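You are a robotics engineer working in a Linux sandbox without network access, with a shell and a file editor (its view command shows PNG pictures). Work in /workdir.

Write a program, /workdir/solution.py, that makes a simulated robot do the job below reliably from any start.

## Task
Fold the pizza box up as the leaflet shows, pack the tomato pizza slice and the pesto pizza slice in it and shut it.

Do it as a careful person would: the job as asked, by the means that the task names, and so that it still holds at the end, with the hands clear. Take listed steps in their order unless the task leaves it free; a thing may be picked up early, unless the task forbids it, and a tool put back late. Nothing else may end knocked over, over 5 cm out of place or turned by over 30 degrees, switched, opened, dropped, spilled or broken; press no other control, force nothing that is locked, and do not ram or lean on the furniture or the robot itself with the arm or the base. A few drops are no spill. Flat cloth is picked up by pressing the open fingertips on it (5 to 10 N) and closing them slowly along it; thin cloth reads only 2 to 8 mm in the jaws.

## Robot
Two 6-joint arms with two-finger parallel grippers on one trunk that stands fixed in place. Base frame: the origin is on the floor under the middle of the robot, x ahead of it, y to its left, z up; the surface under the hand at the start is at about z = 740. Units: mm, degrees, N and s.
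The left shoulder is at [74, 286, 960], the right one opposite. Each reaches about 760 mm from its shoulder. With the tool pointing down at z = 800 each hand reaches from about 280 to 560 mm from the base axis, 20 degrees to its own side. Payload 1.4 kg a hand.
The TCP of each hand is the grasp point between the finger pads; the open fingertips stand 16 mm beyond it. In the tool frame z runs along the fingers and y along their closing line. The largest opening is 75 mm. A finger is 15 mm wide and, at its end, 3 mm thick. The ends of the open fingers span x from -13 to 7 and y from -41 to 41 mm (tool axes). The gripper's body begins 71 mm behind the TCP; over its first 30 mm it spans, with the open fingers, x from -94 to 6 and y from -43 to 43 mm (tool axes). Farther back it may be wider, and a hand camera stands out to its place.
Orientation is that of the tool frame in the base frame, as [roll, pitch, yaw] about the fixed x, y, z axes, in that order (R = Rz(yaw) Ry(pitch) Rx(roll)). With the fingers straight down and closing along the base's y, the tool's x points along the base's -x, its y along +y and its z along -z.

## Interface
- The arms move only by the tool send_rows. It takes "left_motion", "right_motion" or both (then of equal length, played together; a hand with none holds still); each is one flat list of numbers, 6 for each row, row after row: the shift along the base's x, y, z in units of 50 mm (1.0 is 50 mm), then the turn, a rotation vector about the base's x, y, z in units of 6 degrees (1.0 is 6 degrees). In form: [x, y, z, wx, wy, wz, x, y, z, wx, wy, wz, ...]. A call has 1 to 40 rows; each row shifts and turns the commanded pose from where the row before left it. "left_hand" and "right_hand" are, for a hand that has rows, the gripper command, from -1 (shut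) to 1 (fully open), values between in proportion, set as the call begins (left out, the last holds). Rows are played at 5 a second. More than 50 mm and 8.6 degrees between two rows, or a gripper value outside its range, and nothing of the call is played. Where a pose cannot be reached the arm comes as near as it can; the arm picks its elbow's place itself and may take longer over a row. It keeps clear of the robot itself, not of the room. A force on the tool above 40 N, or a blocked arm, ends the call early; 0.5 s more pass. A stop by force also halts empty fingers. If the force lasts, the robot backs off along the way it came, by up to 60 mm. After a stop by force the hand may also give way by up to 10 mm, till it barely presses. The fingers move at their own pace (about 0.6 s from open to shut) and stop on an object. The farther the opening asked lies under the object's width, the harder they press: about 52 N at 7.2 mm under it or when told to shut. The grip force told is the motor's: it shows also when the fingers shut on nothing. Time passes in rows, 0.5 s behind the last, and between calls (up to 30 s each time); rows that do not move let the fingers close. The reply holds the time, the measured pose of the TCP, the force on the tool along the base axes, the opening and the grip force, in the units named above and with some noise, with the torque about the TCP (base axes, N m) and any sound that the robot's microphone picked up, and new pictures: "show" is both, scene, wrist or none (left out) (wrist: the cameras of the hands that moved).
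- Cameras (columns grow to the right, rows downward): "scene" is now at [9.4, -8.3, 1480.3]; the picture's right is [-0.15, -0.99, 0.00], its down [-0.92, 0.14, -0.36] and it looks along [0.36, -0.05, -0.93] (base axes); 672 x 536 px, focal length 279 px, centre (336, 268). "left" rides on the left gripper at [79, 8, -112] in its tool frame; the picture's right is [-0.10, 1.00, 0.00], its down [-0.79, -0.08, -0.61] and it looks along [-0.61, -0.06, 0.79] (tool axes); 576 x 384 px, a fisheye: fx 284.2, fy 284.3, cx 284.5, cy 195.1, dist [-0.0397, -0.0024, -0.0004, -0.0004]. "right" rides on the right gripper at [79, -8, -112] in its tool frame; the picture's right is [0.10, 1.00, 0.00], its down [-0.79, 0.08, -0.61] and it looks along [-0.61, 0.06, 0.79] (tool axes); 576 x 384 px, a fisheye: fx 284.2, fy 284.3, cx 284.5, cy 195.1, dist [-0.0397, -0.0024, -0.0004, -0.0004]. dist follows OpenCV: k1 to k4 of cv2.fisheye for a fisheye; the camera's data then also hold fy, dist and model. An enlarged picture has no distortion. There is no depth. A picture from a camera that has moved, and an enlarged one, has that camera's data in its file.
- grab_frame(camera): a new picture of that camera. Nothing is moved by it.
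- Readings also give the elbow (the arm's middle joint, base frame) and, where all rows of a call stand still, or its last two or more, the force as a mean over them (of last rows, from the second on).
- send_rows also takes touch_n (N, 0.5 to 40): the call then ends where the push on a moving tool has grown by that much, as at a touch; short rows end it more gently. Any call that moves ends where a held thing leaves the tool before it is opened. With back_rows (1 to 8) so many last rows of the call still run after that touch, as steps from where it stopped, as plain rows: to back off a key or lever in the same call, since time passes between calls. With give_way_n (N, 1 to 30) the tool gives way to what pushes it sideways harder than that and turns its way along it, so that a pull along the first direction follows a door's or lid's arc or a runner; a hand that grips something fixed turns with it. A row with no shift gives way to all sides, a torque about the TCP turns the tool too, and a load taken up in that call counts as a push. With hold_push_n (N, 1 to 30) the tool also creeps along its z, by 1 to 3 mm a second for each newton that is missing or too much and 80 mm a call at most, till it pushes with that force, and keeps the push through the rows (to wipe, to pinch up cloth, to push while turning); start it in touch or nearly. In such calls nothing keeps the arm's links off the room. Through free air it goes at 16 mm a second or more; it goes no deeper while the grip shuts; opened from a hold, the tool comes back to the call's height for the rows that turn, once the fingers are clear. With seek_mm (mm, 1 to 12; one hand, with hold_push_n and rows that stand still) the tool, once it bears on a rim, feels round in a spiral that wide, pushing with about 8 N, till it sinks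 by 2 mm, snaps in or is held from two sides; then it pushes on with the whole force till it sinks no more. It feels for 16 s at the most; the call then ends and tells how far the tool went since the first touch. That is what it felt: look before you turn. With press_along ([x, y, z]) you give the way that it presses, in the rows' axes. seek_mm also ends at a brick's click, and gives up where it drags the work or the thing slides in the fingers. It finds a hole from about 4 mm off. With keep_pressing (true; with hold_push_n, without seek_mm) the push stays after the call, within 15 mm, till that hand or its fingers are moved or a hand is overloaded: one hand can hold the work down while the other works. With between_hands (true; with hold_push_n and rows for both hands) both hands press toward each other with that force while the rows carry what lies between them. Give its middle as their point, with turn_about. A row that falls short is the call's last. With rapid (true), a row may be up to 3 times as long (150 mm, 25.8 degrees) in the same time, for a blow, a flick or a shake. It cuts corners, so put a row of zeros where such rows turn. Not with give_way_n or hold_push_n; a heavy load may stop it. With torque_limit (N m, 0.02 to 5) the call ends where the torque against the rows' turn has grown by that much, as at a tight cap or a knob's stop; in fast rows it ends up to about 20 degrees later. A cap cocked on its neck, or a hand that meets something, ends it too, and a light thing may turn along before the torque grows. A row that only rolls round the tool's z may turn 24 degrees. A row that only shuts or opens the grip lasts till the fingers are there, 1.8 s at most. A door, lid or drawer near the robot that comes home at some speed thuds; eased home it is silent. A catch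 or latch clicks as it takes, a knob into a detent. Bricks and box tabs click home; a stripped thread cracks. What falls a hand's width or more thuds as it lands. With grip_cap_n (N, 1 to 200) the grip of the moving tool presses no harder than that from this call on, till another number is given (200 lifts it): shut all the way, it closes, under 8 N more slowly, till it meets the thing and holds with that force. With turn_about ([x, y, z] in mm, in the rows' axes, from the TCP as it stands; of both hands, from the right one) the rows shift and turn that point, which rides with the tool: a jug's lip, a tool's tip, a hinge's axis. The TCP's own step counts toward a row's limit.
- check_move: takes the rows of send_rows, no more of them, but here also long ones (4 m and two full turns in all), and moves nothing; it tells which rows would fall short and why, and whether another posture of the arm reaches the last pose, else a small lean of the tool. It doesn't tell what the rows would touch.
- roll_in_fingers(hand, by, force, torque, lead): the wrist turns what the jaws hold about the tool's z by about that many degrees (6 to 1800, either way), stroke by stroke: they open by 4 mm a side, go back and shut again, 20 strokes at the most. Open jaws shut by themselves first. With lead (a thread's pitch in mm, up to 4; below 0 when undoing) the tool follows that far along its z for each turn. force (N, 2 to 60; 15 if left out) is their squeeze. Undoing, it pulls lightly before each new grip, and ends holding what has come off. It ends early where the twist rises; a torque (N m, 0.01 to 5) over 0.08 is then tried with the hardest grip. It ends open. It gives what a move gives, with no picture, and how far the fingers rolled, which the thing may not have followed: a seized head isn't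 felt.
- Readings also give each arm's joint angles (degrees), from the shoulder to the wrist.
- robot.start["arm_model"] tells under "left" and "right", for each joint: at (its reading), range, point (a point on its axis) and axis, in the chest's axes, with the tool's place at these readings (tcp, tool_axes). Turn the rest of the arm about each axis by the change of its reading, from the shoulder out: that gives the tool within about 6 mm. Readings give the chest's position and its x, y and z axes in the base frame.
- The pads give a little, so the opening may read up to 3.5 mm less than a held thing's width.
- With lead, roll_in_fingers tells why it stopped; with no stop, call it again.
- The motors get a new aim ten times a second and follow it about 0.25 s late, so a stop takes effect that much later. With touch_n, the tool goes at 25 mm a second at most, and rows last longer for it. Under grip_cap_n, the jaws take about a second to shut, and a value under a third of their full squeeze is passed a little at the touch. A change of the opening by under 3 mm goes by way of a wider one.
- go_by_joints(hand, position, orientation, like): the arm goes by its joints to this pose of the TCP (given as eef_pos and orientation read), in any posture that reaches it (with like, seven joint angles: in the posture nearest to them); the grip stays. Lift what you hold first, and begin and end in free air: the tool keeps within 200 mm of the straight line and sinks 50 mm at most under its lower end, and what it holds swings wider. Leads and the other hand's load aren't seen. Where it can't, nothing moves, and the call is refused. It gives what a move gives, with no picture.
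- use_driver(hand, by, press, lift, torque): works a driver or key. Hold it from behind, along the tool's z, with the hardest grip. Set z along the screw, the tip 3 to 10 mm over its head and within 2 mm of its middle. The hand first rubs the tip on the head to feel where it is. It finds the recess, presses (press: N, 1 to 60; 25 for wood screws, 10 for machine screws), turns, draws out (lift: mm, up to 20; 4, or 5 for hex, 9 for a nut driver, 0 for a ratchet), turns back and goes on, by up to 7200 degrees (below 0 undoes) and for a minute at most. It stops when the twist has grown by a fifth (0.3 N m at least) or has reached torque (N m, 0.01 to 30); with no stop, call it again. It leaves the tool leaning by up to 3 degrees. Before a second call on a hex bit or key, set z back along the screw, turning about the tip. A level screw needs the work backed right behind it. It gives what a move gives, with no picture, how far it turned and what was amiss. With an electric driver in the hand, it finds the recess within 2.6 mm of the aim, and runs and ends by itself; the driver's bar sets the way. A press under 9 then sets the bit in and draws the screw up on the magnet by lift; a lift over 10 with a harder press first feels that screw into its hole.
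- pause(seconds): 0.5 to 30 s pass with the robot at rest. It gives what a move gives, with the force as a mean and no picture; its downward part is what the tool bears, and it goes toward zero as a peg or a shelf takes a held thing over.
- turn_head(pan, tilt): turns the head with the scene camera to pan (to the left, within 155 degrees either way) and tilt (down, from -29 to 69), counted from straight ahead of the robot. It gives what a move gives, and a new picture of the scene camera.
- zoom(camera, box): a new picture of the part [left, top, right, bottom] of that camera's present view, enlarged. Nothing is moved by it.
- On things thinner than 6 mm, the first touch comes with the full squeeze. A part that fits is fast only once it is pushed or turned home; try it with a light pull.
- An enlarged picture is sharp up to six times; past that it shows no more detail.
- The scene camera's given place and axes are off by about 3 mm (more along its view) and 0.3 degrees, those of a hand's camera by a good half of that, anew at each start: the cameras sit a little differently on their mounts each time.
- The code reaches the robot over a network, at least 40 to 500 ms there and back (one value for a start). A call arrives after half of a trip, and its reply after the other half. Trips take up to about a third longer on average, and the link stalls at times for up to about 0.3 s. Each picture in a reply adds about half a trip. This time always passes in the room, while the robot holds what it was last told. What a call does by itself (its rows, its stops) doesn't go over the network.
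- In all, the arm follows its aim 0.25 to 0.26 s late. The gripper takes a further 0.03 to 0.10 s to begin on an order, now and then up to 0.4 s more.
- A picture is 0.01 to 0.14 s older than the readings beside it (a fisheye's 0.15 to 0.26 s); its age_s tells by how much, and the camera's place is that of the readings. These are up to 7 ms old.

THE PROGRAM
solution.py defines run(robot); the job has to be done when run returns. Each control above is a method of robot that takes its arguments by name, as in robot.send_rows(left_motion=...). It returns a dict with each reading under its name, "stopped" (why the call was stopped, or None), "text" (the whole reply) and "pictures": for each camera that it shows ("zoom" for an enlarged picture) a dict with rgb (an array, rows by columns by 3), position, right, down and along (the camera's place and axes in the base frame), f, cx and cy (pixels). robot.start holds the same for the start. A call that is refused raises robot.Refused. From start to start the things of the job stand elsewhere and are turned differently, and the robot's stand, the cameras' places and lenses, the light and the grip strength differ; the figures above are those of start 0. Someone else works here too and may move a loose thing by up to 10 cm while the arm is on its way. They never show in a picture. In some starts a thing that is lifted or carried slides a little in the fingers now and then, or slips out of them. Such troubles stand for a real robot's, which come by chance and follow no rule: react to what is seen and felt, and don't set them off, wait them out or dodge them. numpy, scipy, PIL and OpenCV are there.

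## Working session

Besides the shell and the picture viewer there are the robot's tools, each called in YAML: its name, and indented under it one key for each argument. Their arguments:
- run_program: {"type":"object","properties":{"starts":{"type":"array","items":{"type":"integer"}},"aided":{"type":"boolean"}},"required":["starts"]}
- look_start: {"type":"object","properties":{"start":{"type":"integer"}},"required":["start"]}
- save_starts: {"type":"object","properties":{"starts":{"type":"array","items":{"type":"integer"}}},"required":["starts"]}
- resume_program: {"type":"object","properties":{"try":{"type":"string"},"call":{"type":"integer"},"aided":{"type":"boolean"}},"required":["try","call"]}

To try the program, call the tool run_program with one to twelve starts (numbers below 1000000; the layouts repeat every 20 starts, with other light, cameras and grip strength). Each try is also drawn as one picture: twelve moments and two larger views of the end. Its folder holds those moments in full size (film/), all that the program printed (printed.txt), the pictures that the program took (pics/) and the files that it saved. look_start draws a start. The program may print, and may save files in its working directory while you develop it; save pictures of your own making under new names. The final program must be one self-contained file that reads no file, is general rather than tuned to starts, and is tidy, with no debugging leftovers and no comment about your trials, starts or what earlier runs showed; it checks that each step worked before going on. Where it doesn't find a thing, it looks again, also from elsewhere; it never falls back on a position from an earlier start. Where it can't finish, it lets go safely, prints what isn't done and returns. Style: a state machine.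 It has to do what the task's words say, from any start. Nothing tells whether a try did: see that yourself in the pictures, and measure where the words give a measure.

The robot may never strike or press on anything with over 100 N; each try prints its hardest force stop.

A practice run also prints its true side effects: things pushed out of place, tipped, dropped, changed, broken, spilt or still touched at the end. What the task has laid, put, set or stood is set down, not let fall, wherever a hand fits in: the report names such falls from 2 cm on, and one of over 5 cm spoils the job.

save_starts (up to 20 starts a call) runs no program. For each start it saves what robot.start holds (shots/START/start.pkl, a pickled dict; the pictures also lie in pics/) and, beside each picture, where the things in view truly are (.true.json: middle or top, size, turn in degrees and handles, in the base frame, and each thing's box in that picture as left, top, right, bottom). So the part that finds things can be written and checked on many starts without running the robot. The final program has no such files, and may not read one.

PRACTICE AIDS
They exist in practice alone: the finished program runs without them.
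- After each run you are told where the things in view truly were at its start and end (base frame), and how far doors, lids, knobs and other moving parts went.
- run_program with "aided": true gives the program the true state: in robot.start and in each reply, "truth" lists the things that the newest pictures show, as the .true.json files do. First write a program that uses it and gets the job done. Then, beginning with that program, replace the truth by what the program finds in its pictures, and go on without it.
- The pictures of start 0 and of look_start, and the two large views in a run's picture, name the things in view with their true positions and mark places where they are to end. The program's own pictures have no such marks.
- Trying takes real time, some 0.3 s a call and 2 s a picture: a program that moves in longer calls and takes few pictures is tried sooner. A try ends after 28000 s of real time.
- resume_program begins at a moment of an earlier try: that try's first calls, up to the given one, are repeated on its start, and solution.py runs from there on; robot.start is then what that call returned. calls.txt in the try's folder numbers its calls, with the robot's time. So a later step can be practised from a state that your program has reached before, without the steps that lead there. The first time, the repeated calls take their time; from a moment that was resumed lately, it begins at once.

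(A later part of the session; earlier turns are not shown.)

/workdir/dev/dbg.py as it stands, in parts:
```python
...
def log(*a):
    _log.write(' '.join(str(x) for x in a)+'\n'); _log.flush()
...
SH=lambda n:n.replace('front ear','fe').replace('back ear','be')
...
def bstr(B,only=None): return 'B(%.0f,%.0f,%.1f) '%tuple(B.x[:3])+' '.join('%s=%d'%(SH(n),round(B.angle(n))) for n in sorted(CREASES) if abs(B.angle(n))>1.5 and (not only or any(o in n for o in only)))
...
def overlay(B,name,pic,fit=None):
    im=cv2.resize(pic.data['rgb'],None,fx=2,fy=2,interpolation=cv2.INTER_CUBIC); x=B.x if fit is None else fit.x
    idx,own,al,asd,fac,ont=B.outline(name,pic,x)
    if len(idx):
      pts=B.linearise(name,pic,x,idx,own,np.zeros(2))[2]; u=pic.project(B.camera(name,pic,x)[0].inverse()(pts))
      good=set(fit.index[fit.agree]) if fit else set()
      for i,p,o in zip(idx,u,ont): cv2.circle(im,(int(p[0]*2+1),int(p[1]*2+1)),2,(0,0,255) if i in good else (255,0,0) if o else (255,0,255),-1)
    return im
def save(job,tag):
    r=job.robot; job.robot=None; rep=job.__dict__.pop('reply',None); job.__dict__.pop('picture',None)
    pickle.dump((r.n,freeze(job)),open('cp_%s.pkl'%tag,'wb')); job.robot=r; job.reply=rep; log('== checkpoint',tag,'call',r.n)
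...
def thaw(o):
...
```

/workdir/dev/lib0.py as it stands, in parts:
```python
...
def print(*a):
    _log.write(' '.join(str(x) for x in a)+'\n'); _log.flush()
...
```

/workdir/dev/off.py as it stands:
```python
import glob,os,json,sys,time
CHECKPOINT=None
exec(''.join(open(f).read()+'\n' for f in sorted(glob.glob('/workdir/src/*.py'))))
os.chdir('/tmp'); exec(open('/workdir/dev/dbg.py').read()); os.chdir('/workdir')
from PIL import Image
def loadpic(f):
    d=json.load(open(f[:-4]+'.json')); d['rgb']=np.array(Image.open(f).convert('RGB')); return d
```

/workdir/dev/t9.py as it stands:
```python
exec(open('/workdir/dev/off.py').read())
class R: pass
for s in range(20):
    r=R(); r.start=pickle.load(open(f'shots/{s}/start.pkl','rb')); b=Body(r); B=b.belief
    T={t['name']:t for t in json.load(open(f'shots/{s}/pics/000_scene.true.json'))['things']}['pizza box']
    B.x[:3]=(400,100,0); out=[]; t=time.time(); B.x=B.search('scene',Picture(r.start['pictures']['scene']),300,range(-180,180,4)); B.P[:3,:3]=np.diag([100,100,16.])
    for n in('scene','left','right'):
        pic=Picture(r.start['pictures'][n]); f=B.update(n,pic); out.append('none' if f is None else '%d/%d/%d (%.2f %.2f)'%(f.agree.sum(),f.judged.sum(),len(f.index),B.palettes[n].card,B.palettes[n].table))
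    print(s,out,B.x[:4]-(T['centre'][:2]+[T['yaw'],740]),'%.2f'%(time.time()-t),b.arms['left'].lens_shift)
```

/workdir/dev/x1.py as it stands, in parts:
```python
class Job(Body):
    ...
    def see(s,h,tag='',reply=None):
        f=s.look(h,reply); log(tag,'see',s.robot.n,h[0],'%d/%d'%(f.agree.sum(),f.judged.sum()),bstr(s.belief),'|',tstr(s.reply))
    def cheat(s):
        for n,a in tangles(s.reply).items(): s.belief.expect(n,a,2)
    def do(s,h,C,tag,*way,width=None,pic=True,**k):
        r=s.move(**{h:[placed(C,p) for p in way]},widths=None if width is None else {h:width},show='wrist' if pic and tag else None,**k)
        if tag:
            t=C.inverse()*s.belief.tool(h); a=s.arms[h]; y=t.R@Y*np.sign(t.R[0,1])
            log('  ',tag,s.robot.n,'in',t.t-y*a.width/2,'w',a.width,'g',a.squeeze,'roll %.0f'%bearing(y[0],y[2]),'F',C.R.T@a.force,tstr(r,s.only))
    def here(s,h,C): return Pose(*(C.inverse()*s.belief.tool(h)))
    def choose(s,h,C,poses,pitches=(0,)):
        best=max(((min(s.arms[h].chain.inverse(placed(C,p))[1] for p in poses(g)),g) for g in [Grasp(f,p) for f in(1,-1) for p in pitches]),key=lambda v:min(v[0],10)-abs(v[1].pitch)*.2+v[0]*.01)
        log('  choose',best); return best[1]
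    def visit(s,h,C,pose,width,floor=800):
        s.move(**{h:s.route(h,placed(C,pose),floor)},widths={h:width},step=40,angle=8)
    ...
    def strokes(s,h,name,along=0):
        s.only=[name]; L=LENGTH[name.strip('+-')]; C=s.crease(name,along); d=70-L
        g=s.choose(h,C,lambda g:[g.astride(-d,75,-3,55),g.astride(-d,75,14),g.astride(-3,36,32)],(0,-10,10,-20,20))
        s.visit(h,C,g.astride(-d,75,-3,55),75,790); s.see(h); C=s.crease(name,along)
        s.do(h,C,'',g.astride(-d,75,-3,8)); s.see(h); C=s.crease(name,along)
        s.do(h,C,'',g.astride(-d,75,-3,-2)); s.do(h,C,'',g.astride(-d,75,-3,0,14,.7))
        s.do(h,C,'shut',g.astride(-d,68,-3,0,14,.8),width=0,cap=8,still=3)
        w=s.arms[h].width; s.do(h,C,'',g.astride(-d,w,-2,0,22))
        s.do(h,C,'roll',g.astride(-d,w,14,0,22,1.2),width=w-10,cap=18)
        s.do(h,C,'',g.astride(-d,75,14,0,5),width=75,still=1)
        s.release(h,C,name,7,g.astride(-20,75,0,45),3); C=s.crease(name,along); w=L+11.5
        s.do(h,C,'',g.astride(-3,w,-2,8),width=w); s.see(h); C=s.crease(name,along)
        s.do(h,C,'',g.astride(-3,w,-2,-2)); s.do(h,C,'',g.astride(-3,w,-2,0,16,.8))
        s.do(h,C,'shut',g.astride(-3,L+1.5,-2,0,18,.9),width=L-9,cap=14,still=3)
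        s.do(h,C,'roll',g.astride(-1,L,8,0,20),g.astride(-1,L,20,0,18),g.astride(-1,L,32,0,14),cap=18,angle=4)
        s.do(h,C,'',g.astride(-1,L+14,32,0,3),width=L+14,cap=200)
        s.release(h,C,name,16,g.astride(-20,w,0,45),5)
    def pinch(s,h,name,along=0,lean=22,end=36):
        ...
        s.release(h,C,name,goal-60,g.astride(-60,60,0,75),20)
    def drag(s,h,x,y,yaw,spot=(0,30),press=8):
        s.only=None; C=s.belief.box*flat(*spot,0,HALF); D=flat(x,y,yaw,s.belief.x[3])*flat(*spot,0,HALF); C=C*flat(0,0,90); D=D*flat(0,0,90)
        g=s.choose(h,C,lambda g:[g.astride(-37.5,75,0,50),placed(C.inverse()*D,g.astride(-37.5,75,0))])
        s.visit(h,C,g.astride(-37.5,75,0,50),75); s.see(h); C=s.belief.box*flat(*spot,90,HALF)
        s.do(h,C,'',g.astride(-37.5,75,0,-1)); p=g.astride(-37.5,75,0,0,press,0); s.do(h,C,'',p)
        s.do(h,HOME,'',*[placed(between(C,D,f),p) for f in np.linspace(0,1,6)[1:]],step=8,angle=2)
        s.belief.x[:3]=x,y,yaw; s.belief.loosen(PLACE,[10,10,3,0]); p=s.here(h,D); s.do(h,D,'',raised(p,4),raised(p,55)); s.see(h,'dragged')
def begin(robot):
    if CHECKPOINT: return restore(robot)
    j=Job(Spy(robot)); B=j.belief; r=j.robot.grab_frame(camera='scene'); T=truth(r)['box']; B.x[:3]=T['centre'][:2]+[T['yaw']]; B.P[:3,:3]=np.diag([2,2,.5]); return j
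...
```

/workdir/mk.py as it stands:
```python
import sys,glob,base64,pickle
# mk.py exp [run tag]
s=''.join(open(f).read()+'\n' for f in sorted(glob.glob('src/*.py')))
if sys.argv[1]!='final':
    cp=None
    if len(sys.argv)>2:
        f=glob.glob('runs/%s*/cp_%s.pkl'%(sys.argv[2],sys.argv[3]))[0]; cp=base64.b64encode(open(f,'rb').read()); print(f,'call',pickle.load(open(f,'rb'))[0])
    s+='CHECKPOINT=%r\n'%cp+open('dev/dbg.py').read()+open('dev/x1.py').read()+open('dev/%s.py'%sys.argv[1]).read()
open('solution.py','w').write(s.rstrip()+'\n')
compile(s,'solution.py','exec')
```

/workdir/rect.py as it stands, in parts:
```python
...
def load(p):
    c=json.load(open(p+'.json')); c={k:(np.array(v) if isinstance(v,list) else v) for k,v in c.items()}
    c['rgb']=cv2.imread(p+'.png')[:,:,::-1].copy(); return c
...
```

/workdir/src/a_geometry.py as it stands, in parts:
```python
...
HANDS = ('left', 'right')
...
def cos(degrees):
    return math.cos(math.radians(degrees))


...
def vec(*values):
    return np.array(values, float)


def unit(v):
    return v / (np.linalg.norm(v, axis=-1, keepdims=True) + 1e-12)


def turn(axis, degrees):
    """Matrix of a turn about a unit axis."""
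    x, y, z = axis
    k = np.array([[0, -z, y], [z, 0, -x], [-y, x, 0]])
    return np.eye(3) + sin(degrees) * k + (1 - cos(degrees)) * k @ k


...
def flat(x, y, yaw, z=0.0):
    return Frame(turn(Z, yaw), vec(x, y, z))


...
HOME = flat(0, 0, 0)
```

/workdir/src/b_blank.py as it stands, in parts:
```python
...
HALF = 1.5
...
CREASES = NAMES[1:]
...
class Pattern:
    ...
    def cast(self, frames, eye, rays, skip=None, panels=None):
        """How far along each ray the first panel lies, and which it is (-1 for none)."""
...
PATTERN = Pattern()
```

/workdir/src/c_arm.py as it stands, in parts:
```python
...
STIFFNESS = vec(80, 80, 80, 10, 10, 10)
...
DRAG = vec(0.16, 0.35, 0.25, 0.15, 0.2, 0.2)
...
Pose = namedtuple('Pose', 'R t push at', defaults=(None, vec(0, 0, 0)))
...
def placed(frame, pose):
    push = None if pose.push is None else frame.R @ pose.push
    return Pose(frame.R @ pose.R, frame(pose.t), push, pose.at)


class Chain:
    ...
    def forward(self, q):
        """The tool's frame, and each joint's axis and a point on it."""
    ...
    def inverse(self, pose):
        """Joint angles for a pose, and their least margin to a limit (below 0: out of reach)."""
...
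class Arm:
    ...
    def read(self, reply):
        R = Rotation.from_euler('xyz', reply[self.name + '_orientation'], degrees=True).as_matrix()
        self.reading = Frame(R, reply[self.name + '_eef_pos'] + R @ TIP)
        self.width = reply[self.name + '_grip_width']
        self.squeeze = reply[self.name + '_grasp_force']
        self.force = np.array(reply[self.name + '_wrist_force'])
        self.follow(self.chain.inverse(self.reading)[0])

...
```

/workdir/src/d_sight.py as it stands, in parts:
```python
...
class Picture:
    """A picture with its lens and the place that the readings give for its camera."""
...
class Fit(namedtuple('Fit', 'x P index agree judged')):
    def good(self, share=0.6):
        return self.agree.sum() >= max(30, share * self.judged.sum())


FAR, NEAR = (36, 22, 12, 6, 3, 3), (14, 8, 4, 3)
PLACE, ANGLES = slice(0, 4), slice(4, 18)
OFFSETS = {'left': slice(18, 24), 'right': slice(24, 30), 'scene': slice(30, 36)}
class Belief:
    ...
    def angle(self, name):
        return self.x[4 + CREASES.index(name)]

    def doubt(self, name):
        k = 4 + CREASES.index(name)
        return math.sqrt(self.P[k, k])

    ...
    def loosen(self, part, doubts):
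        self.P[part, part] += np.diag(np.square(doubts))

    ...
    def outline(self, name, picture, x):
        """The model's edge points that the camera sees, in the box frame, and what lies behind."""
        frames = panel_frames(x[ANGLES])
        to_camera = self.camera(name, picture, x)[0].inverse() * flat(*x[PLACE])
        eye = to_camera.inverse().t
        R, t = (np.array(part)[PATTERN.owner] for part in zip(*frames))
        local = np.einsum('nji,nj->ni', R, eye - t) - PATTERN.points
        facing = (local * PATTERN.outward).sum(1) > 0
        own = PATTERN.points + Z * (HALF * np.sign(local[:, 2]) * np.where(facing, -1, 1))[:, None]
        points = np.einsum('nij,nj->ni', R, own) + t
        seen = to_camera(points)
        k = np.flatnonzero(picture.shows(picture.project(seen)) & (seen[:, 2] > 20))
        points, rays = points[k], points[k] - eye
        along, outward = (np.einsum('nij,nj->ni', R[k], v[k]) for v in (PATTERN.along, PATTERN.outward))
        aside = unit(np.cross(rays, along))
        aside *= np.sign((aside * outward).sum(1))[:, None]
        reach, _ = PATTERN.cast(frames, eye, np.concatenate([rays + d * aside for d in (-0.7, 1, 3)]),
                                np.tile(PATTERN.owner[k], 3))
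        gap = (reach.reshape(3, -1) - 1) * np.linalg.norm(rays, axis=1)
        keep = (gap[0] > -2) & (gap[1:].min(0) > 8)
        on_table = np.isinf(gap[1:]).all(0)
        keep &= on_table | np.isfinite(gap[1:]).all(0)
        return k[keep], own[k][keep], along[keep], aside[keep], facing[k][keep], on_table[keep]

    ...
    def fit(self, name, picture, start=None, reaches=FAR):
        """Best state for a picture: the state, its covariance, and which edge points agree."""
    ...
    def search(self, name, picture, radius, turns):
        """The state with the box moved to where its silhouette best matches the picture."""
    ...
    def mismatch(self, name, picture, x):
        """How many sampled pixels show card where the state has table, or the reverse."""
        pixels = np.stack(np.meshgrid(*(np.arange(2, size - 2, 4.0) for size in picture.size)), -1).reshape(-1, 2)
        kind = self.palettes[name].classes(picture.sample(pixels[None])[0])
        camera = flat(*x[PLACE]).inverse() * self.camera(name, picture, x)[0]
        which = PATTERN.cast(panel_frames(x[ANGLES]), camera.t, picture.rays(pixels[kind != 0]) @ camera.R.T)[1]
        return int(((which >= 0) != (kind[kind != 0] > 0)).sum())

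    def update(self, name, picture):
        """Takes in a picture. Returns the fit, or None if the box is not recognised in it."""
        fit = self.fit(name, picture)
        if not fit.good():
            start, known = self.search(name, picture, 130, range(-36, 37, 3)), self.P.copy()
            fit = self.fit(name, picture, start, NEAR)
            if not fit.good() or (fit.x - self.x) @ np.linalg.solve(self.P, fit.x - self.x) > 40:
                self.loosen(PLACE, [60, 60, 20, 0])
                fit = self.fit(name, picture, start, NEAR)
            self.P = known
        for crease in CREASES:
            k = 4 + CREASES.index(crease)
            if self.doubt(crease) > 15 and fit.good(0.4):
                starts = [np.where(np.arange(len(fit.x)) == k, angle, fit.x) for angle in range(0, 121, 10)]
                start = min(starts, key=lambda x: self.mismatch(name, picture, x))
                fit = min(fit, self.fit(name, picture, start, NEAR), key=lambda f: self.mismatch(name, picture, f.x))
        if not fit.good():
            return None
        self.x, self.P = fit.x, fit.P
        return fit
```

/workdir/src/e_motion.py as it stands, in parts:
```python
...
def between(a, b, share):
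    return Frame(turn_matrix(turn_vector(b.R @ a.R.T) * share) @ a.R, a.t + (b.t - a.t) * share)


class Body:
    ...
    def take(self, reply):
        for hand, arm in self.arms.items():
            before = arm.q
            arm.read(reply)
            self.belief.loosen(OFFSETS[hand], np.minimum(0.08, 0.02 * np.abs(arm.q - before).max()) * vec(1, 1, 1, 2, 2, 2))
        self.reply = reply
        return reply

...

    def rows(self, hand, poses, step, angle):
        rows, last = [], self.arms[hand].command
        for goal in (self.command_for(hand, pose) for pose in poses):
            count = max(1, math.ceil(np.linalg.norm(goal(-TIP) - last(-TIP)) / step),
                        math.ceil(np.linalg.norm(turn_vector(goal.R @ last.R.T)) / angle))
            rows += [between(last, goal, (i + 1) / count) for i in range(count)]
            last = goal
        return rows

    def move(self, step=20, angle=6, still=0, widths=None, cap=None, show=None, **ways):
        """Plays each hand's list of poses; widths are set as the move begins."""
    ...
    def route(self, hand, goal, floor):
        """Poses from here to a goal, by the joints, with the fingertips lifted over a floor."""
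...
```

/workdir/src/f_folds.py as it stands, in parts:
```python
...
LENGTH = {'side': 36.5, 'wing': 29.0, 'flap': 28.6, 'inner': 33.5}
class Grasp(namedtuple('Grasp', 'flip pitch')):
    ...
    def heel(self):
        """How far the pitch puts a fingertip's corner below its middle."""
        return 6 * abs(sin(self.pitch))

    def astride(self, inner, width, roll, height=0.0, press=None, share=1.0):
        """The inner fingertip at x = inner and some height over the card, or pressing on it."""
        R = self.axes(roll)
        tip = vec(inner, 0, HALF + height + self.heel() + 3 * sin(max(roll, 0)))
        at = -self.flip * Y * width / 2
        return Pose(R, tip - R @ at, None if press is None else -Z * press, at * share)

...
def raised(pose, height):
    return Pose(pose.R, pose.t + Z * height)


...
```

```bash
cd /workdir; ./L
```

```text
   press 0 0 12 43 in [-37.2   1.4   1.7] w 74.8 g 0.1 roll 0 F [ 1.4  0.5 10.4] T(363,112,0,1,0) 
   drag (0, -25) 44 in [-35.1   1.8  -1. ] w 74.8 g 0.0 roll 1 F [ 0.4  3.9 10.8] T(363,112,0,1,0) 
   drag (25, -25) 45 in [-21.1  -7.3   0.7] w 74.4 g 0.0 roll -1 F [-4.9  1.3 11.8] T(370,123,0,1,0) 
   drag (25, 0) 46 in [-20.7  -5.4   2.4] w 74.7 g 0.1 roll -2 F [-3.6 -0.8 12.7] T(370,123,0,1,0) 
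   drag (0, 0) 47 in [-27.   -3.2  -1.1] w 74.7 g 0.1 roll 1 F [ 3.1  0.1 10.5] T(370,123,0,1,0) 
 see 49 l 176/207 B(370,119,1.2) side+=75 | T(370,123,0,1,0) side+=73
   press 15 0 12 52 in [-37.4   0.7   2. ] w 74.8 g 0.1 roll 15 F [-0.6  0.8 11. ] T(370,123,0,1,0) 
   drag (0, -25) 53 in [-35.5   0.3  -1.1] w 74.8 g 0.1 roll 15 F [-0.6  3.3 10.2] T(370,123,0,1,0) 
   drag (25, -25) 54 in [-27.4  -8.   -0.1] w 74.8 g 0.0 roll 12 F [-4.4  0.5 11.5] T(374,128,0,1,0) 
   drag (25, 0) 55 in [-27.5  -4.9  -0.6] w 74.8 g 0.0 roll 11 F [-1.7 -1.2  9.9] T(374,128,0,1,0) 
   drag (0, 0) 56 in [-30.9  -3.6  -0.7] w 74.5 g 0.2 roll 15 F [ 2.5  1.5 11.5] T(374,128,0,1,0) 
 see 58 l 215/232 B(375,125,1.6) side+=75 | T(374,128,0,1,0) side+=72
   press 0 20 12 61 in [-35.   -1.   -0.1] w 75.1 g 0.1 roll 0 F [ 0.2 -0.2 11. ] T(374,128,0,1,0) 
   drag (0, -25) 62 in [-35.3  -8.6  -0.6] w 75.0 g 0.0 roll 1 F [1.9 5.3 8.5] T(376,128,0,1,0) 
   drag (25, -25) 63 in [-22.1 -18.6   1. ] w 74.7 g 0.1 roll -1 F [-4.3  0.1 10.9] T(381,135,0,2,0) 
   drag (25, 0) 64 in [-22.4 -17.7   2.7] w 74.6 g 0.0 roll -2 F [-4.  -2.8 12.6] T(381,135,0,2,0) 
   drag (0, 0) 65 in [-29.9 -12.9  -0.6] w 74.9 g 0.1 roll 0 F [ 2.7 -0.4 12. ] T(381,135,0,2,0) 
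 see 67 l 197/237 B(380,131,1.5) side+=75 | T(381,135,0,2,0) side+=58
   press 0 0 4 70 in [-37.4   1.3   2.5] w 75.0 g 0.0 roll 0 F [-0.5 -0.5  2.8] T(381,135,0,2,0) 
   drag (0, -25) 71 in [-37.5  -8.2   0.1] w 75.0 g 0.0 roll 0 F [0.3 2.  2.9] T(388,135,0,2,0) 
   drag (25, -25) 72 in [-20.1 -19.8   1.7] w 74.9 g 0.0 roll -1 F [-1.6 -0.1  2.9] T(396,150,0,3,0) 
   drag (25, 0) 73 in [-13.  -13.5   2.8] w 74.9 g 0.0 roll -1 F [-0.7 -0.9  2.1] T(391,153,0,3,0) 
   drag (0, 0) 74 in [-30.7  -3.3   0.9] w 74.9 g 0.0 roll 0 F [ 2.  -1.7  5.3] T(385,144,0,2,0) 
 see 76 l 143/207 B(386,140,2.4) side+=75 | T(385,144,1,2,0) side+=59
  choose (np.float64(22.25438587936901), Grasp(flip=-1, pitch=0))
TROUBLE the left camera does not show the box as expected 78
== checkpoint fail call 78
```

View /tmp/a.png

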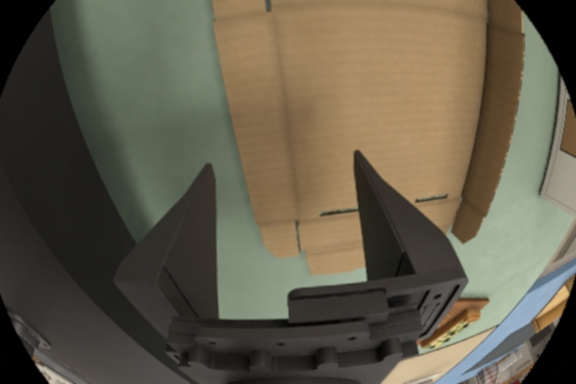

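```bash
cd /workdir; cat > dev/tf.py <<'EOF'
exec(open('/workdir/dev/off.py').read())
class Job(Body): pass
d=sorted(glob.glob('runs/%s*'%sys.argv[1]))[0]; name=sys.argv[2]
j=thaw(pickle.load(open(d+'/cp_fail.pkl','rb'))[1]); B=j.belief; B.arms=j.arms; pic=Picture(pickle.load(open(d+'/failpic.pkl','rb')))
print(bstr(B),np.sqrt(np.diag(B.P)).round(2),B.palettes[name].__dict__)
f=B.fit(name,pic); print(f.agree.sum(),f.judged.sum(),f.x-B.x,B.palettes[name].__dict__)
Image.fromarray(np.hstack([overlay(B,name,pic),overlay(B,name,pic,f)])).resize((1536,512)).save('/tmp/a.png')
EOF
python3 dev/tf.py 029 left
```

```text
B(386,140,2.4) side+=75 [2.5 3.4 0.8 0.9 0.8 0.3 0.3 0.2 0.3 0.3 0.2 0.3 0.3 0.2 0.2 0.3 0.3 0.3 0.5 0.3 0.5 0.3 0.2 0.6 0.5 0.8 1.2 1.3 1.2 1.5 3.  3.  3.  0.3 0.3 0.3] {'card': 0.18099194765090942, 'table': -0.0829944983124733}
80 141 [ 1.9 -3.5  1.6 -0.1 -0.2 -0.   0.  -0.   0.  -0.   0.   0.   0.  -0.  -0.  -0.   0.  -0.   0.1  0.2 -0.4  0.1 -0.2  1.6  0.   0.   0.   0.   0.   0.   0.   0.   0.   0.   0.   0. ] {'card': 0.18033947050571442, 'table': -0.0833798423409462}
```

View /tmp/a.png

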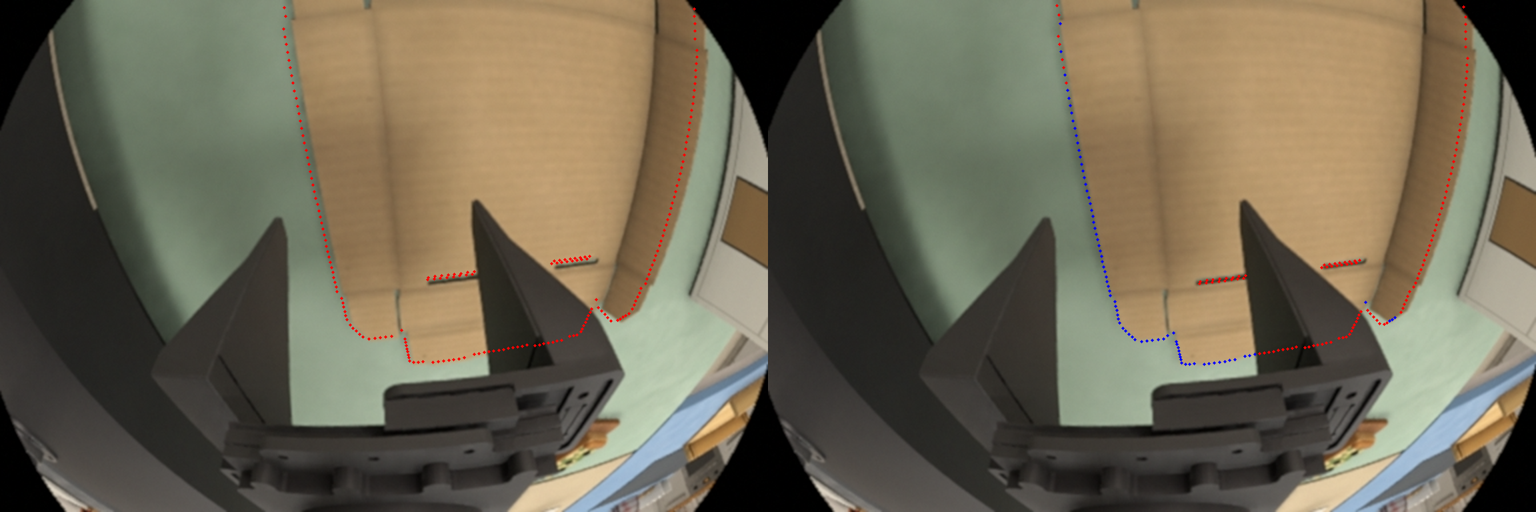

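```bash
cd /workdir; python3 - <<'EOF'
s=open('src/d_sight.py').read()
s=s.replace('''        reach, _ = PATTERN.cast(frames, eye, np.concatenate([rays + d * aside for d in (-0.7, 1, 3)]),
                                np.tile(PATTERN.owner[k], 3))
        gap = (reach.reshape(3, -1) - 1) * np.linalg.norm(rays, axis=1)
''','''        distance = np.linalg.norm(rays, axis=1)
        beside = [rays + d * aside for d in (-0.7, 1, 1 + 5 * distance[:, None] / picture.focal[0])]
        reach, _ = PATTERN.cast(frames, eye, np.concatenate(beside), np.tile(PATTERN.owner[k], 3))
        gap = (reach.reshape(3, -1) - 1) * distance
''')
old=s[s.index("    def update(self"):]
s=s.replace(old,'''    def settle(self, name, picture, fit):
        """Tries other angles for each crease that is in doubt."""
        for k, crease in enumerate(CREASES, ANGLES.start):
            if self.doubt(crease) > 15:
                starts = [np.where(np.arange(len(fit.x)) == k, angle, fit.x) for angle in range(0, 121, 10)]
                start = min(starts, key=lambda x: self.mismatch(name, picture, x))
                fit = min(fit, self.fit(name, picture, start, NEAR), key=lambda f: self.mismatch(name, picture, f.x))
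        return fit

    def update(self, name, picture):
        """Takes in a picture. Returns the fit, or None if the box is not recognised in it."""
        bent = np.abs(self.x[ANGLES]) > 3
        self.loosen(ANGLES, bent * 1.5)
        known = self.P.copy()
        fit = self.settle(name, picture, self.fit(name, picture))
        if not fit.good(0.8):
            self.loosen(ANGLES, bent * 10)
            self.loosen(OFFSETS[name], [0.5] * 6)
            self.loosen(PLACE, [3, 3, 1, 0])
            fit = max(fit, self.fit(name, picture), key=lambda f: f.agree.sum() - 8 * (f is not fit))
        if not fit.good():
            start = self.search(name, picture, 130, range(-36, 37, 3))
            fit = self.fit(name, picture, start, NEAR)
            if not fit.good() or (fit.x - self.x) @ np.linalg.solve(self.P, fit.x - self.x) > 30:
                self.loosen(PLACE, [60, 60, 20, 0])
                fit = self.fit(name, picture, start, NEAR)
            fit = self.settle(name, picture, fit)
        self.P = known
        if not fit.good():
            return None
        self.x, self.P = fit.x, fit.P
        return fit
''')
open('src/d_sight.py','w').write(s)
s=open('src/e_motion.py').read()
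s=s.replace('''            self.belief.loosen(OFFSETS[hand], np.minimum(0.08, 0.02 * np.abs(arm.q - before).max()) * vec(1, 1, 1, 2, 2, 2))
''','''            moved = np.abs(arm.q - before)
            drift = min(0.07, 0.02 * moved.max()) + 0.003 * moved
            self.belief.loosen(OFFSETS[hand], drift * vec(1, 1, 1, 2, 2, 2))
''')
open('src/e_motion.py','w').write(s)
s=open('dev/x1.py').read()
s=s.replace("spot=(0,30),press=8","spot=(0,30),press=4")
s=s.replace("s.do(h,HOME,'',*[placed(between(C,D,f),p) for f in np.linspace(0,1,6)[1:]],step=8,angle=2)","F=unit(D.t-C.t)*press*.45-Z*press; s.do(h,HOME,'',*[placed(between(C,D,f),p)._replace(push=F) for f in np.linspace(0,1,6)[1:]],step=8,angle=2); s.do(h,C,'',s.here(h,C)._replace(push=-Z*press))")
open('dev/x1.py','w').write(s)
EOF
cat >> dev/tf.py <<'EOF'
f=B.update(name,pic); print(f and (f.agree.sum(),f.judged.sum()),bstr(B))
EOF
python3 dev/tf.py 029 left | tail -1; python3 dev/t9.py | cut -c1-125 | sed -n '2p;4p;8p;12,14p'
cat > dev/y1.py <<'EOF'
def main(j):
    j.drag('left',385,110,0); save(j,'a')
    j.strokes('left','side-'); j.hold=5; j.pinch('left','side-'); save(j,'b')
    j.take(j.robot.pause(seconds=30)); j.take(j.robot.pause(seconds=30)); j.see('left'); save(j,'c')
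EOF
python3 mk.py y1 028 a
```

```text
(np.int64(142), np.int64(159)) B(387,141,2.2) side+=60
1 ['269/285/332 (0.25 -0.01)', '276/287/337 (0.19 -0.08)', '237/256/259 (0.17 -0.08)'] [-5.1 -0.1  0.2 -0.3] 1.09 [-0.4 -0.  
3 ['174/185/335 (0.20 -0.09)', '218/234/259 (0.13 -0.17)', '90/137/137 (0.20 -0.06)'] [-4.3  1.4  0.1 -0. ] 1.11 [ 1.  -0.6 -
7 ['223/232/333 (0.18 -0.07)', '151/195/218 (0.21 -0.08)', '239/256/280 (0.20 -0.07)'] [ 2.  -0.  -0.1 -0. ] 1.40 [-0.8  2.1 
11 ['190/209/333 (0.24 -0.02)', '213/242/249 (0.18 -0.10)', '194/213/221 (0.14 -0.11)'] [-10.4  -2.6   0.2  -0.7] 1.00 [ 0.6 
12 ['258/276/328 (0.23 -0.06)', '266/299/350 (0.21 -0.07)', '197/214/221 (0.15 -0.10)'] [-5.6  1.3  0.4 -0.2] 1.33 [ 2.4 -2.5
13 ['311/328/333 (0.17 -0.12)', '291/307/331 (0.17 -0.13)', '111/178/183 (0.18 -0.07)'] [-4.5 -2.6 -0.6 -0.2] 1.09 [ 0.5  0.8
runs/028_start6/cp_a.pkl call 40
```

resume_program:
  try: "028_start6"
  call: 40
  aided: true

```text
start 6: the program ran to its end; ended at 379 s after 46 calls; force stops 0; side effects: none; picture: runs/030_start6/film.png
truly, at the start (base frame, mm): pizza box middle [356.0, 120.0, 741.0], turned 1.0 degrees; tomato pizza slice middle [458.0, -245.0, 763.0], turned -113.0 degrees; pizza box inside top [356.0, 122.0, 743.0], turned 1.0 degrees; pesto pizza slice middle [547.0, -290.0, 763.0], turned -120.0 degrees; pizza box lid flap middle [352.0, 421.0, 741.0], turned to 0.0 degrees (shut 90.0, open 0.0); pizza box lid middle [353.0, 326.0, 741.0], turned to 0.0 degrees (shut 90.0, open 0.0); pizza box right lid wing middle [444.0, 330.0, 741.0], turned to 0.0 degrees (shut 90.0, open 0.0); pizza box left lid wing middle [262.0, 327.0, 741.0], turned to 0.0 degrees (shut 90.0, open 0.0); slim beaker middle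 [400.0, -790.0, 796.0], turned -90.0 degrees; pizza box back wall middle [354.0, 226.0, 741.0], turned to -0.0 degrees (shut 90.0, open 0.0); pizza box right back ear middle [454.0, 226.0, 741.0], turned to 0.0 degrees (shut 90.0, open 0.0); beaker ring middle [256.0, -839.0, 748.0], turned -82.0 degrees; pizza box left back ear middle [255.0, 223.0, 741.0], turned to 0.0 degrees (shut 90.0, open 0.0); spacer tube middle [430.0, -900.0, 790.0], turned -90.0 degrees; leaflet middle [656.0, 231.0, 873.0], turned -80.0 degrees; serving board middle [502.0, -267.0, 746.0], turned -116.0 degrees
truly, at the end (base frame, mm): pizza box middle [380.0, 110.0, 741.0], turned 0.0 degrees; tomato pizza slice middle [458.0, -245.0, 763.0], turned -113.0 degrees; pizza box inside top [380.0, 111.0, 743.0], turned 0.0 degrees; pesto pizza slice middle [547.0, -290.0, 763.0], turned -120.0 degrees; pizza box left side middle [293.0, 110.0, 759.0], turned to 71.1 degrees (shut 90.0, open 0.0); pizza box left back ear middle [294.0, 214.0, 759.0], turned to 0.2 degrees (shut 90.0, open 0.0); pizza box left front ear middle [293.0, 4.0, 759.0], turned to 0.0 degrees (shut 90.0, open 0.0); pizza box back wall middle [381.0, 215.0, 742.0], turned to 0.1 degrees (shut 90.0, open 0.0); pizza box front wall middle [380.0, 4.0, 742.0], turned to 0.3 degrees (shut 90.0, open 0.0); pizza box right side middle [468.0, 109.0, 759.0], turned to 72.3 degrees (shut 90.0, open 0.0); pizza box wall top middle [380.0, -18.0, 742.0], turned to -0.0 degrees (shut 90.0, open 0.0); pizza box inner wall middle [380.0, -39.0, 742.0], turned to -0.0 degrees (shut 90.0, open 0.0); pizza box right back ear middle [468.0, 214.0, 759.0], turned to 0.1 degrees (shut 90.0, open 0.0); pizza box right front ear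 middle [467.0, 3.0, 759.0], turned to -0.0 degrees (shut 90.0, open 0.0); pizza box lid middle [381.0, 315.0, 742.0], turned to -0.1 degrees (shut 90.0, open 0.0); pizza box left lid wing middle [291.0, 318.0, 742.0], turned to 0.0 degrees (shut 90.0, open 0.0)
truly, parts that move: pizza box lid flap turns from 90 (shut) to 0 (open) degrees: 0 at the start, 0 to 0 on the way, 0 at the end; pizza box lid turns from 90 (shut) to 0 (open) degrees: 0 at the start, -0.2 to 0 on the way, -0.1 at the end; pizza box right lid wing turns from 90 (shut) to 0 (open) degrees: 0 at the start, 0 to 0.1 on the way, 0.1 at the end; pizza box left lid wing turns from 90 (shut) to 0 (open) degrees: 0 at the start, 0 to 0 on the way, 0 at the end; pizza box back wall turns from 90 (shut) to 0 (open) degrees: -0 at the start, -0 to 0.2 on the way, 0.1 at the end; pizza box right back ear turns from 90 (shut) to 0 (open) degrees: 0 at the start, 0 to 0.1 on the way, 0.1 at the end; pizza box left back ear turns from 90 (shut) to 0 (open) degrees: 0 at the start, 0 to 0.2 on the way, 0.2 at the end; pizza box right side turns from 90 (shut) to 0 (open) degrees: 72.7 at the start, 72.3 to 72.7 on the way, 72.3 at the end
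```

```bash
cd /workdir; ./L
```

```text
  choose (np.float64(42.99952829119562), Grasp(flip=1, pitch=0))
 see 42 l 188/217 B(364,112,0.3) side+=74 | T(363,113,0,1,0) side+=73
dragged see 48 l 178/207 B(380,110,0.6) side+=74 | T(379,111,0,1,0) side+=73
== checkpoint a call 48
  choose (np.float64(21.047189042623955), Grasp(flip=-1, pitch=0))
 see 50 l 143/160 B(380,110,0.9) side+=72 | T(379,111,0,1,0) side+=73
 see 52 l 105/118 B(380,110,0.8) side+=73 | T(379,111,0,1,0) side+=73
   shut 55 in [-25.    0.9   0. ] w 67.9 g 9.2 roll -2 F [ 1.6  1.1 14.3] T(377,111,0,0,0) 
   roll 57 in [-24.2   0.4  -2. ] w 62.3 g 0.0 roll 14 F [-1.2  0.4 18.8] T(377,111,0,0,0) side-=8
after see 60 l 136/150 B(379,111,0.3) side+=73 side-=7 | T(377,111,0,0,0) side+=73 side-=8
 see 62 l 106/115 B(379,110,0.4) side+=74 side-=7 | T(377,111,0,0,0) side+=73 side-=8
   shut 65 in [ 3.2 -0.4 -0.2] w 38.6 g 10.4 roll -1 F [ 0.6 -0.4 16.5] T(376,111,0,0,0) side-=8
   roll 66 in [ 3.1 -0.5  0.1] w 33.3 g 16.0 roll 32 F [ 1.5 -0.7 12.3] T(377,110,0,0,0) side-=40
after see 69 l 137/153 B(380,109,0.0) side+=74 side-=15 | T(377,110,0,0,0) side+=72 side-=15
  choose (np.float64(14.008927599736865), Grasp(flip=-1, pitch=0))
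 see 71 l 109/124 B(378,108,-0.4) side+=74 side-=18 | T(377,110,0,0,0) side+=72 side-=15
  plan [31.5  0.6] 16.514086276235524
   under 72 in [10.  -1.5  9.4] w 25.5 g 0.1 roll -21 F [ 2.9 -1.9  2.5] T(378,111,0,0,0) side-=15
   pinch 73 in [14.7 -2.7 13. ] w 6.8 g 54.9 roll -24 F [ 4.2 -0.3 12.4] T(385,110,0,0,0) side-=33
   turn 74 in [-16.1  -0.7  24.4] w 2.3 g 55.2 roll 30 F [-0.1 -0.9  5.9] T(385,110,0,0,0) side-=118
   back 80 in [-0.1 -3.5 26.9] w 2.0 g 54.9 roll -2 F [-0.3 -0.8 13.6] T(380,110,0,0,0) side-=86
after see 83 l 125/141 B(380,109,-0.4) side+=74 side-=73 | T(380,110,0,0,0) side+=72 side-=71
== checkpoint b call 83
 see 86 l 125/141 B(381,108,-0.5) side+=74 side-=73 | T(380,110,0,0,0) side+=72 side-=71
== checkpoint c call 86
```

```bash
cd /workdir; python3 - <<'EOF'
s=open('dev/x1.py').read()
s=s.replace('''def begin(robot):''','''    def park(s,h):
        sg=1 if h=='left' else -1
        s.move(**{h:s.route(h,Pose(turn(Z,sg*20)@np.diag([-1.,1,-1]),vec(270,sg*420,930)),860)},step=45,angle=8,widths={h:75})
    def ear(s,name,hands=HANDS,goal=135,hold=15,press=5):
        sx=1 if name[-1]=='+' else -1; ey=1 if name.startswith('back') else -1; s.only=[name,'side'+name[-1]]
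        frame=lambda:s.belief.box*flat(81.5*sx,83.2*ey,90*ey)
        def at(flip,a,z=21,out=0,push=None): return placed(flat(0,0,a*sx*ey),Pose(np.array([flip*X,-flip*Y,-Z]).T,vec(28,-out*sx*ey,z),push))
        def margin(h,f):
            qs=[s.arms[h].chain.inverse(placed(frame(),p)) for p in[at(f,0,60)]+[at(f,a) for a in np.linspace(0,goal,7)]]
            return min(m for q,m in qs) if np.abs(np.diff([q[5] for q,m in qs])).max()<90 else -99
        opts=sorted(((margin(h,f),h,f) for h in hands for f in(1,-1)),reverse=True); log(name,[(round(m),h,f) for m,h,f in opts]); m,h,f=opts[0]
        if getattr(s,'busy','left')!=h: s.park(getattr(s,'busy','left'))
        s.busy=h; C=frame(); out=17*cos(s.belief.angle('side'+name[-1]))
        s.visit(h,C,at(f,0,55,out),36,810); s.see(h); C=frame()
        s.do(h,C,'',at(f,0,21,out),step=12); s.do(h,C,'pinch',at(f,0,21,0),width=0,cap=200,still=2)
        for a0,a1 in((0,goal/2),(goal/2,goal)): s.do(h,C,'turn',*[at(f,a,push=-Z*press) for a in np.linspace(a0,a1,9)[1:]],angle=8.5)
        if hold: s.take(s.robot.pause(seconds=hold))
        s.do(h,C,'back',*[at(f,a,push=-Z*2) for a in np.linspace(goal,goal-50,6)[1:]],angle=8.5)
        s.do(h,C,'',s.here(h,C),width=24); s.do(h,C,'clear',raised(s.here(h,C),50)); s.cheat(); s.belief.loosen(PLACE,[10,10,3,0]); s.see(h,'after')
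def begin(robot):''')
open('dev/x1.py','w').write(s)
EOF
cat > dev/y1.py <<'EOF'
def main(j):
    for n in('back ear+','back ear-','front ear-','front ear+'): j.ear(n); save(j,SH(n))
EOF
python3 mk.py y1 030 c
```

```text
runs/030_start6/cp_c.pkl call 86
```

resume_program:
  try: "030_start6"
  call: 86
  aided: true

```text
start 6: the program ran to its end; ended at 491 s after 34 calls; force stops 0; side effects: none; picture: runs/031_start6/film.png
truly, at the start (base frame, mm): pizza box middle [356.0, 120.0, 741.0], turned 1.0 degrees; tomato pizza slice middle [458.0, -245.0, 763.0], turned -113.0 degrees; pizza box inside top [356.0, 122.0, 743.0], turned 1.0 degrees; pesto pizza slice middle [547.0, -290.0, 763.0], turned -120.0 degrees; pizza box lid flap middle [352.0, 421.0, 741.0], turned to 0.0 degrees (shut 90.0, open 0.0); pizza box lid middle [353.0, 326.0, 741.0], turned to 0.0 degrees (shut 90.0, open 0.0); pizza box right lid wing middle [444.0, 330.0, 741.0], turned to 0.0 degrees (shut 90.0, open 0.0); pizza box left lid wing middle [262.0, 327.0, 741.0], turned to 0.0 degrees (shut 90.0, open 0.0); slim beaker middle [400.0, -790.0, 796.0], turned -90.0 degrees; pizza box back wall middle [354.0, 226.0, 741.0], turned to -0.0 degrees (shut 90.0, open 0.0); pizza box right back ear middle [454.0, 226.0, 741.0], turned to 0.0 degrees (shut 90.0, open 0.0); beaker ring middle [256.0, -839.0, 748.0], turned -82.0 degrees; pizza box left back ear middle [255.0, 223.0, 741.0], turned to 0.0 degrees (shut 90.0, open 0.0); spacer tube middle [430.0, -900.0, 790.0], turned -90.0 degrees; leaflet middle [656.0, 231.0, 873.0], turned -80.0 degrees; serving board middle [502.0, -267.0, 746.0], turned -116.0 degrees
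truly, at the end (base frame, mm): pizza box middle [384.0, 108.0, 742.0], turned 4.0 degrees; tomato pizza slice middle [458.0, -245.0, 763.0], turned -113.0 degrees; pizza box inside top [384.0, 110.0, 743.0], turned 4.0 degrees; pesto pizza slice middle [547.0, -290.0, 763.0], turned -120.0 degrees; pizza box lid flap middle [362.0, 408.0, 742.0], turned to 0.0 degrees (shut 90.0, open 0.0); pizza box left lid wing middle [278.0, 309.0, 742.0], turned to 0.2 degrees (shut 90.0, open 0.0); pizza box lid middle [369.0, 313.0, 741.0], turned to 0.1 degrees (shut 90.0, open 0.0); slim beaker middle [400.0, -790.0, 796.0], turned -90.0 degrees; pizza box right lid wing middle [460.0, 322.0, 742.0], turned to 0.2 degrees (shut 90.0, open 0.0); pizza box left back ear middle [311.0, 190.0, 766.0], turned to 79.5 degrees (shut 90.0, open 0.0); pizza box back wall middle [377.0, 213.0, 742.0], turned to -0.2 degrees (shut 90.0, open 0.0); pizza box right back ear middle [445.0, 200.0, 765.0], turned to 79.4 degrees (shut 90.0, open 0.0); beaker ring middle [256.0, -839.0, 748.0], turned -82.0 degrees; pizza box left side middle [297.0, 102.0, 759.0], turned to 71.2 degrees (shut 90.0, open 0.0); spacer tube middle [430.0, -900.0, 790.0], turned -90.0 degrees; pizza box right side middle [471.0, 115.0, 759.0], turned to 72.6 degrees (shut 90.0, open 0.0)
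truly, parts that move: pizza box lid flap turns from 90 (shut) to 0 (open) degrees: 0 at the start, 0 to 0 on the way, 0 at the end; pizza box lid turns from 90 (shut) to 0 (open) degrees: 0 at the start, -0.2 to 0.7 on the way, 0.1 at the end; pizza box right lid wing turns from 90 (shut) to 0 (open) degrees: 0 at the start, 0 to 0.2 on the way, 0.2 at the end; pizza box left lid wing turns from 90 (shut) to 0 (open) degrees: 0 at the start, 0 to 0.2 on the way, 0.2 at the end; pizza box back wall turns from 90 (shut) to 0 (open) degrees: -0 at the start, -0.6 to 2 on the way, -0.2 at the end; pizza box right back ear turns from 90 (shut) to 0 (open) degrees: 0 at the start, -0.6 to 133.6 on the way, 79.4 at the end; pizza box left back ear turns from 90 (shut) to 0 (open) degrees: 0 at the start, 0 to 133.6 on the way, 79.5 at the end; pizza box right side turns from 90 (shut) to 0 (open) degrees: 72.7 at the start, 72.3 to 91.1 on the way, 72.6 at the end
```

```bash
cd /workdir; ./L
```

```text
back ear+ [(36, 'left', 1), (-64, 'right', 1), (-91, 'right', -1), (-99, 'left', -1)]
 see 88 l 156/156 B(382,108,-0.7) side+=73 side-=72 | T(380,110,0,0,0) side+=72 side-=71
   pinch 90 in [29.2  0.9 20. ] w 1.9 g 55.3 roll 44 F [-1.   0.1 -0.2] T(380,106,4,0,2) side+=89
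   turn 91 in [ 6.8 32.7 17.4] w 1.9 g 54.8 roll -1 F [-0.   2.2  3. ] T(378,105,2,0,1) be+=67 side+=91
   turn 92 in [-23.2  24.5  18.2] w 1.9 g 55.1 roll 0 F [-0.5 -1.3  6. ] T(378,105,0,0,0) be+=134 side+=91
   back 94 in [ 5.8 30.2 18.5] w 1.9 g 55.4 roll 0 F [-0.2  1.2  0.7] T(383,109,1,2,0) be+=84 side+=91
   clear 96 in [-3.2 31.5 66.7] w 24.0 g 0.0 roll 1 F [-1.  -3.3 -1.2] T(386,112,0,4,0) be+=80 side+=73
after see 97 l 194/214 B(385,110,2.9) be+=79 side+=74 side-=72 | T(386,112,0,4,0) be+=80 side+=73 side-=71
== checkpoint be+ call 97
back ear- [(16, 'left', -1), (-45, 'right', -1), (-99, 'right', 1), (-99, 'left', 1)]
 see 99 l 125/125 B(385,108,3.3) be+=79 side+=73 side-=71 | T(386,112,0,4,0) be+=80 side+=73 side-=71
   pinch 101 in [27.8 -1.2 21.3] w 1.9 g 54.9 roll 56 F [-0.2  0.2 -0.6] T(388,110,5,4,3) side-=89
   turn 102 in [ 14.2 -27.2  19.6] w 1.9 g 55.1 roll 0 F [ 0.4 -0.   3.8] T(385,110,2,3,1) be-=66 side-=92
   turn 103 in [-19.  -20.9  19. ] w 1.9 g 55.2 roll -1 F [ 0.4 -1.8  4.4] T(384,107,0,3,0) be-=134 side-=92
   back 105 in [ -0.6 -25.9  19. ] w 1.8 g 55.5 roll 0 F [1.6 1.2 1.8] T(384,106,1,3,0) be-=85 side-=92
   clear 107 in [-11.7 -25.3  67.7] w 23.6 g 0.1 roll 0 F [-0.7  0.3 -0.5] T(384,106,1,3,0) be-=80 side-=71
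after see 108 l 236/260 B(384,107,3.3) be+=80 be-=79 side+=74 side-=72 | T(384,106,1,3,0) be+=79 be-=80 side+=73 side-=71
== checkpoint be- call 108
front ear- [(32, 'left', -1), (-13, 'right', -1), (-58, 'right', 1), (-99, 'left', 1)]
 see 110 l 136/137 B(381,106,3.7) be+=79 be-=79 side+=73 side-=73 | T(384,106,1,3,0) be+=79 be-=80 side+=73 side-=71
   pinch 112 in [28.8  0.4 22. ] w 1.9 g 55.0 roll 32 F [-0.6 -0.8  0.5] T(385,106,2,5,1) fe-=-2 side-=88
   turn 113 in [11.8 25.9 18.9] w 2.1 g 55.0 roll -0 F [ 0.4 -0.1  2.3] T(385,106,1,5,0) fe-=66 side-=88
   turn 114 in [-18.3  20.2  19. ] w 2.1 g 54.6 roll 1 F [0.5 1.3 5.7] T(385,106,1,5,0) fe-=133 side-=89
   back 116 in [-2.2 29.1 18.5] w 2.1 g 55.1 roll -0 F [-2.9 -1.8  1.9] T(384,108,1,4,0) fe-=85 side-=89
   clear 118 in [-15.3  29.9  67.4] w 24.0 g 0.1 roll -0 F [ 0.1  0.7 -0.9] T(384,108,1,4,0) fe-=79 side-=71
after see 119 l 182/205 B(382,107,4.3) be+=79 be-=79 fe-=79 side+=74 side-=71 | T(384,108,1,4,0) be+=79 be-=80 fe-=79 side+=73 side-=71
== checkpoint fe- call 119
front ear+ [(-7, 'right', 1), (-8, 'left', 1), (-99, 'right', -1), (-99, 'left', -1)]
TROUBLE a pose of the right hand is out of reach 120
== checkpoint fail call 120
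```

```bash
cd /workdir; python3 - <<'EOF'
s=open('src/e_motion.py').read()
s=s.replace('''    def rows(self, hand''','''    def pushing(self, hand):
        """The force that the fingertips exert, from how far the joints trail their command."""
        arm = self.arms[hand]
        tool, axes, points = arm.chain.forward(arm.q)
        weight = 1 / (DRAG * STIFFNESS)
        levers = np.cross(axes, tool.t - points) / 1000
        torques = np.radians(arm.chain.inverse(arm.command)[0] - arm.q) * STIFFNESS
        return np.linalg.lstsq(levers * weight[:, None], torques * weight, rcond=None)[0]

    def rows(self, hand''')
open('src/e_motion.py','w').write(s)
s=open('dev/x1.py').read()
s=s.replace("'F',C.R.T@a.force,","'F',C.R.T@s.pushing(h),")
s=s.replace("s.only=[name]; L=LENGTH[name.strip('+-')]; C=s.crease(name,along); d=70-L","s.only=[name] if name!='inner' else ['inner','top','front']; L=LENGTH[name.strip('+-')]; C=s.crease(name,along); d=70-L")
s=s.replace('''def begin(robot):''','''    def use(s,h):
        if getattr(s,'busy','left')!=h: s.park(getattr(s,'busy','left'))
        s.busy=h
    def holdbox(s,y=15,lean=20,press=20):
        h='left'; C=s.belief.box*flat(0,y,-90,HALF); g=s.choose(h,C,lambda g:[g.astride(0,0,lean,70),g.astride(0,0,lean)],(0,-10,10))
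        s.visit(h,C,g.astride(0,0,lean,70),0,820); s.see(h); C=s.belief.box*flat(0,y,-90,HALF)
        s.do(h,C,'',g.astride(0,0,lean,-1)); s.do(h,C,'hold',g.astride(0,0,lean,0,press))
    def follow(s,h,C,tag,poses,limit=14,gain=1,**k):
        for p in poses:
            F=C.R.T@s.pushing(h)*gain; F[1]=0; F*=min(1,limit/np.linalg.norm(F)); s.do(h,C,'%s %s'%(tag,p.t[[0,2]].round()),p._replace(push=F),step=6,angle=4,**k)
def begin(robot):''')
open('dev/x1.py','w').write(s)
EOF
cat > dev/y1.py <<'EOF'
def main(j):
    j.use('left'); j.drag('left',345,100,0); j.ear('front ear+'); j.use('right'); save(j,'ears')
    j.strokes('right','inner'); save(j,'stroked')
    front(j)
def front(j):
    h='right'; j.only=['inner','top','front','side']; C=j.crease('front')
    path=[(84,1,-35),(70,1,-35),(66,14,-35),(58,30,-35),(44,44,-35),(28,54,-35),(12,59,-35),(-3,60,-35),(-14,57,-30),(-22,51,-20),(-27,45,-10),(-28,40,0)]
    P=lambda g,x,z,r:Pose(g.axes(r),vec(x,0,z+g.heel()))
    g=j.choose(h,C,lambda g:[P(g,*p) for p in path]+[P(g,-12,15,0)],(0,-10,10,-20,20))
    j.visit(h,C,P(g,95,30,-35),0,790); j.holdbox(); j.see(h); C=j.crease('front')
    j.do(h,C,'under',P(g,88,2,-35),P(g,72,1,-35),step=8)
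    j.follow(h,C,'plough',[P(g,*p) for p in path[1:]]); save(j,'over')
EOF
python3 mk.py y1 031 fe-
```

```text
runs/031_start6/cp_fe-.pkl call 119
```

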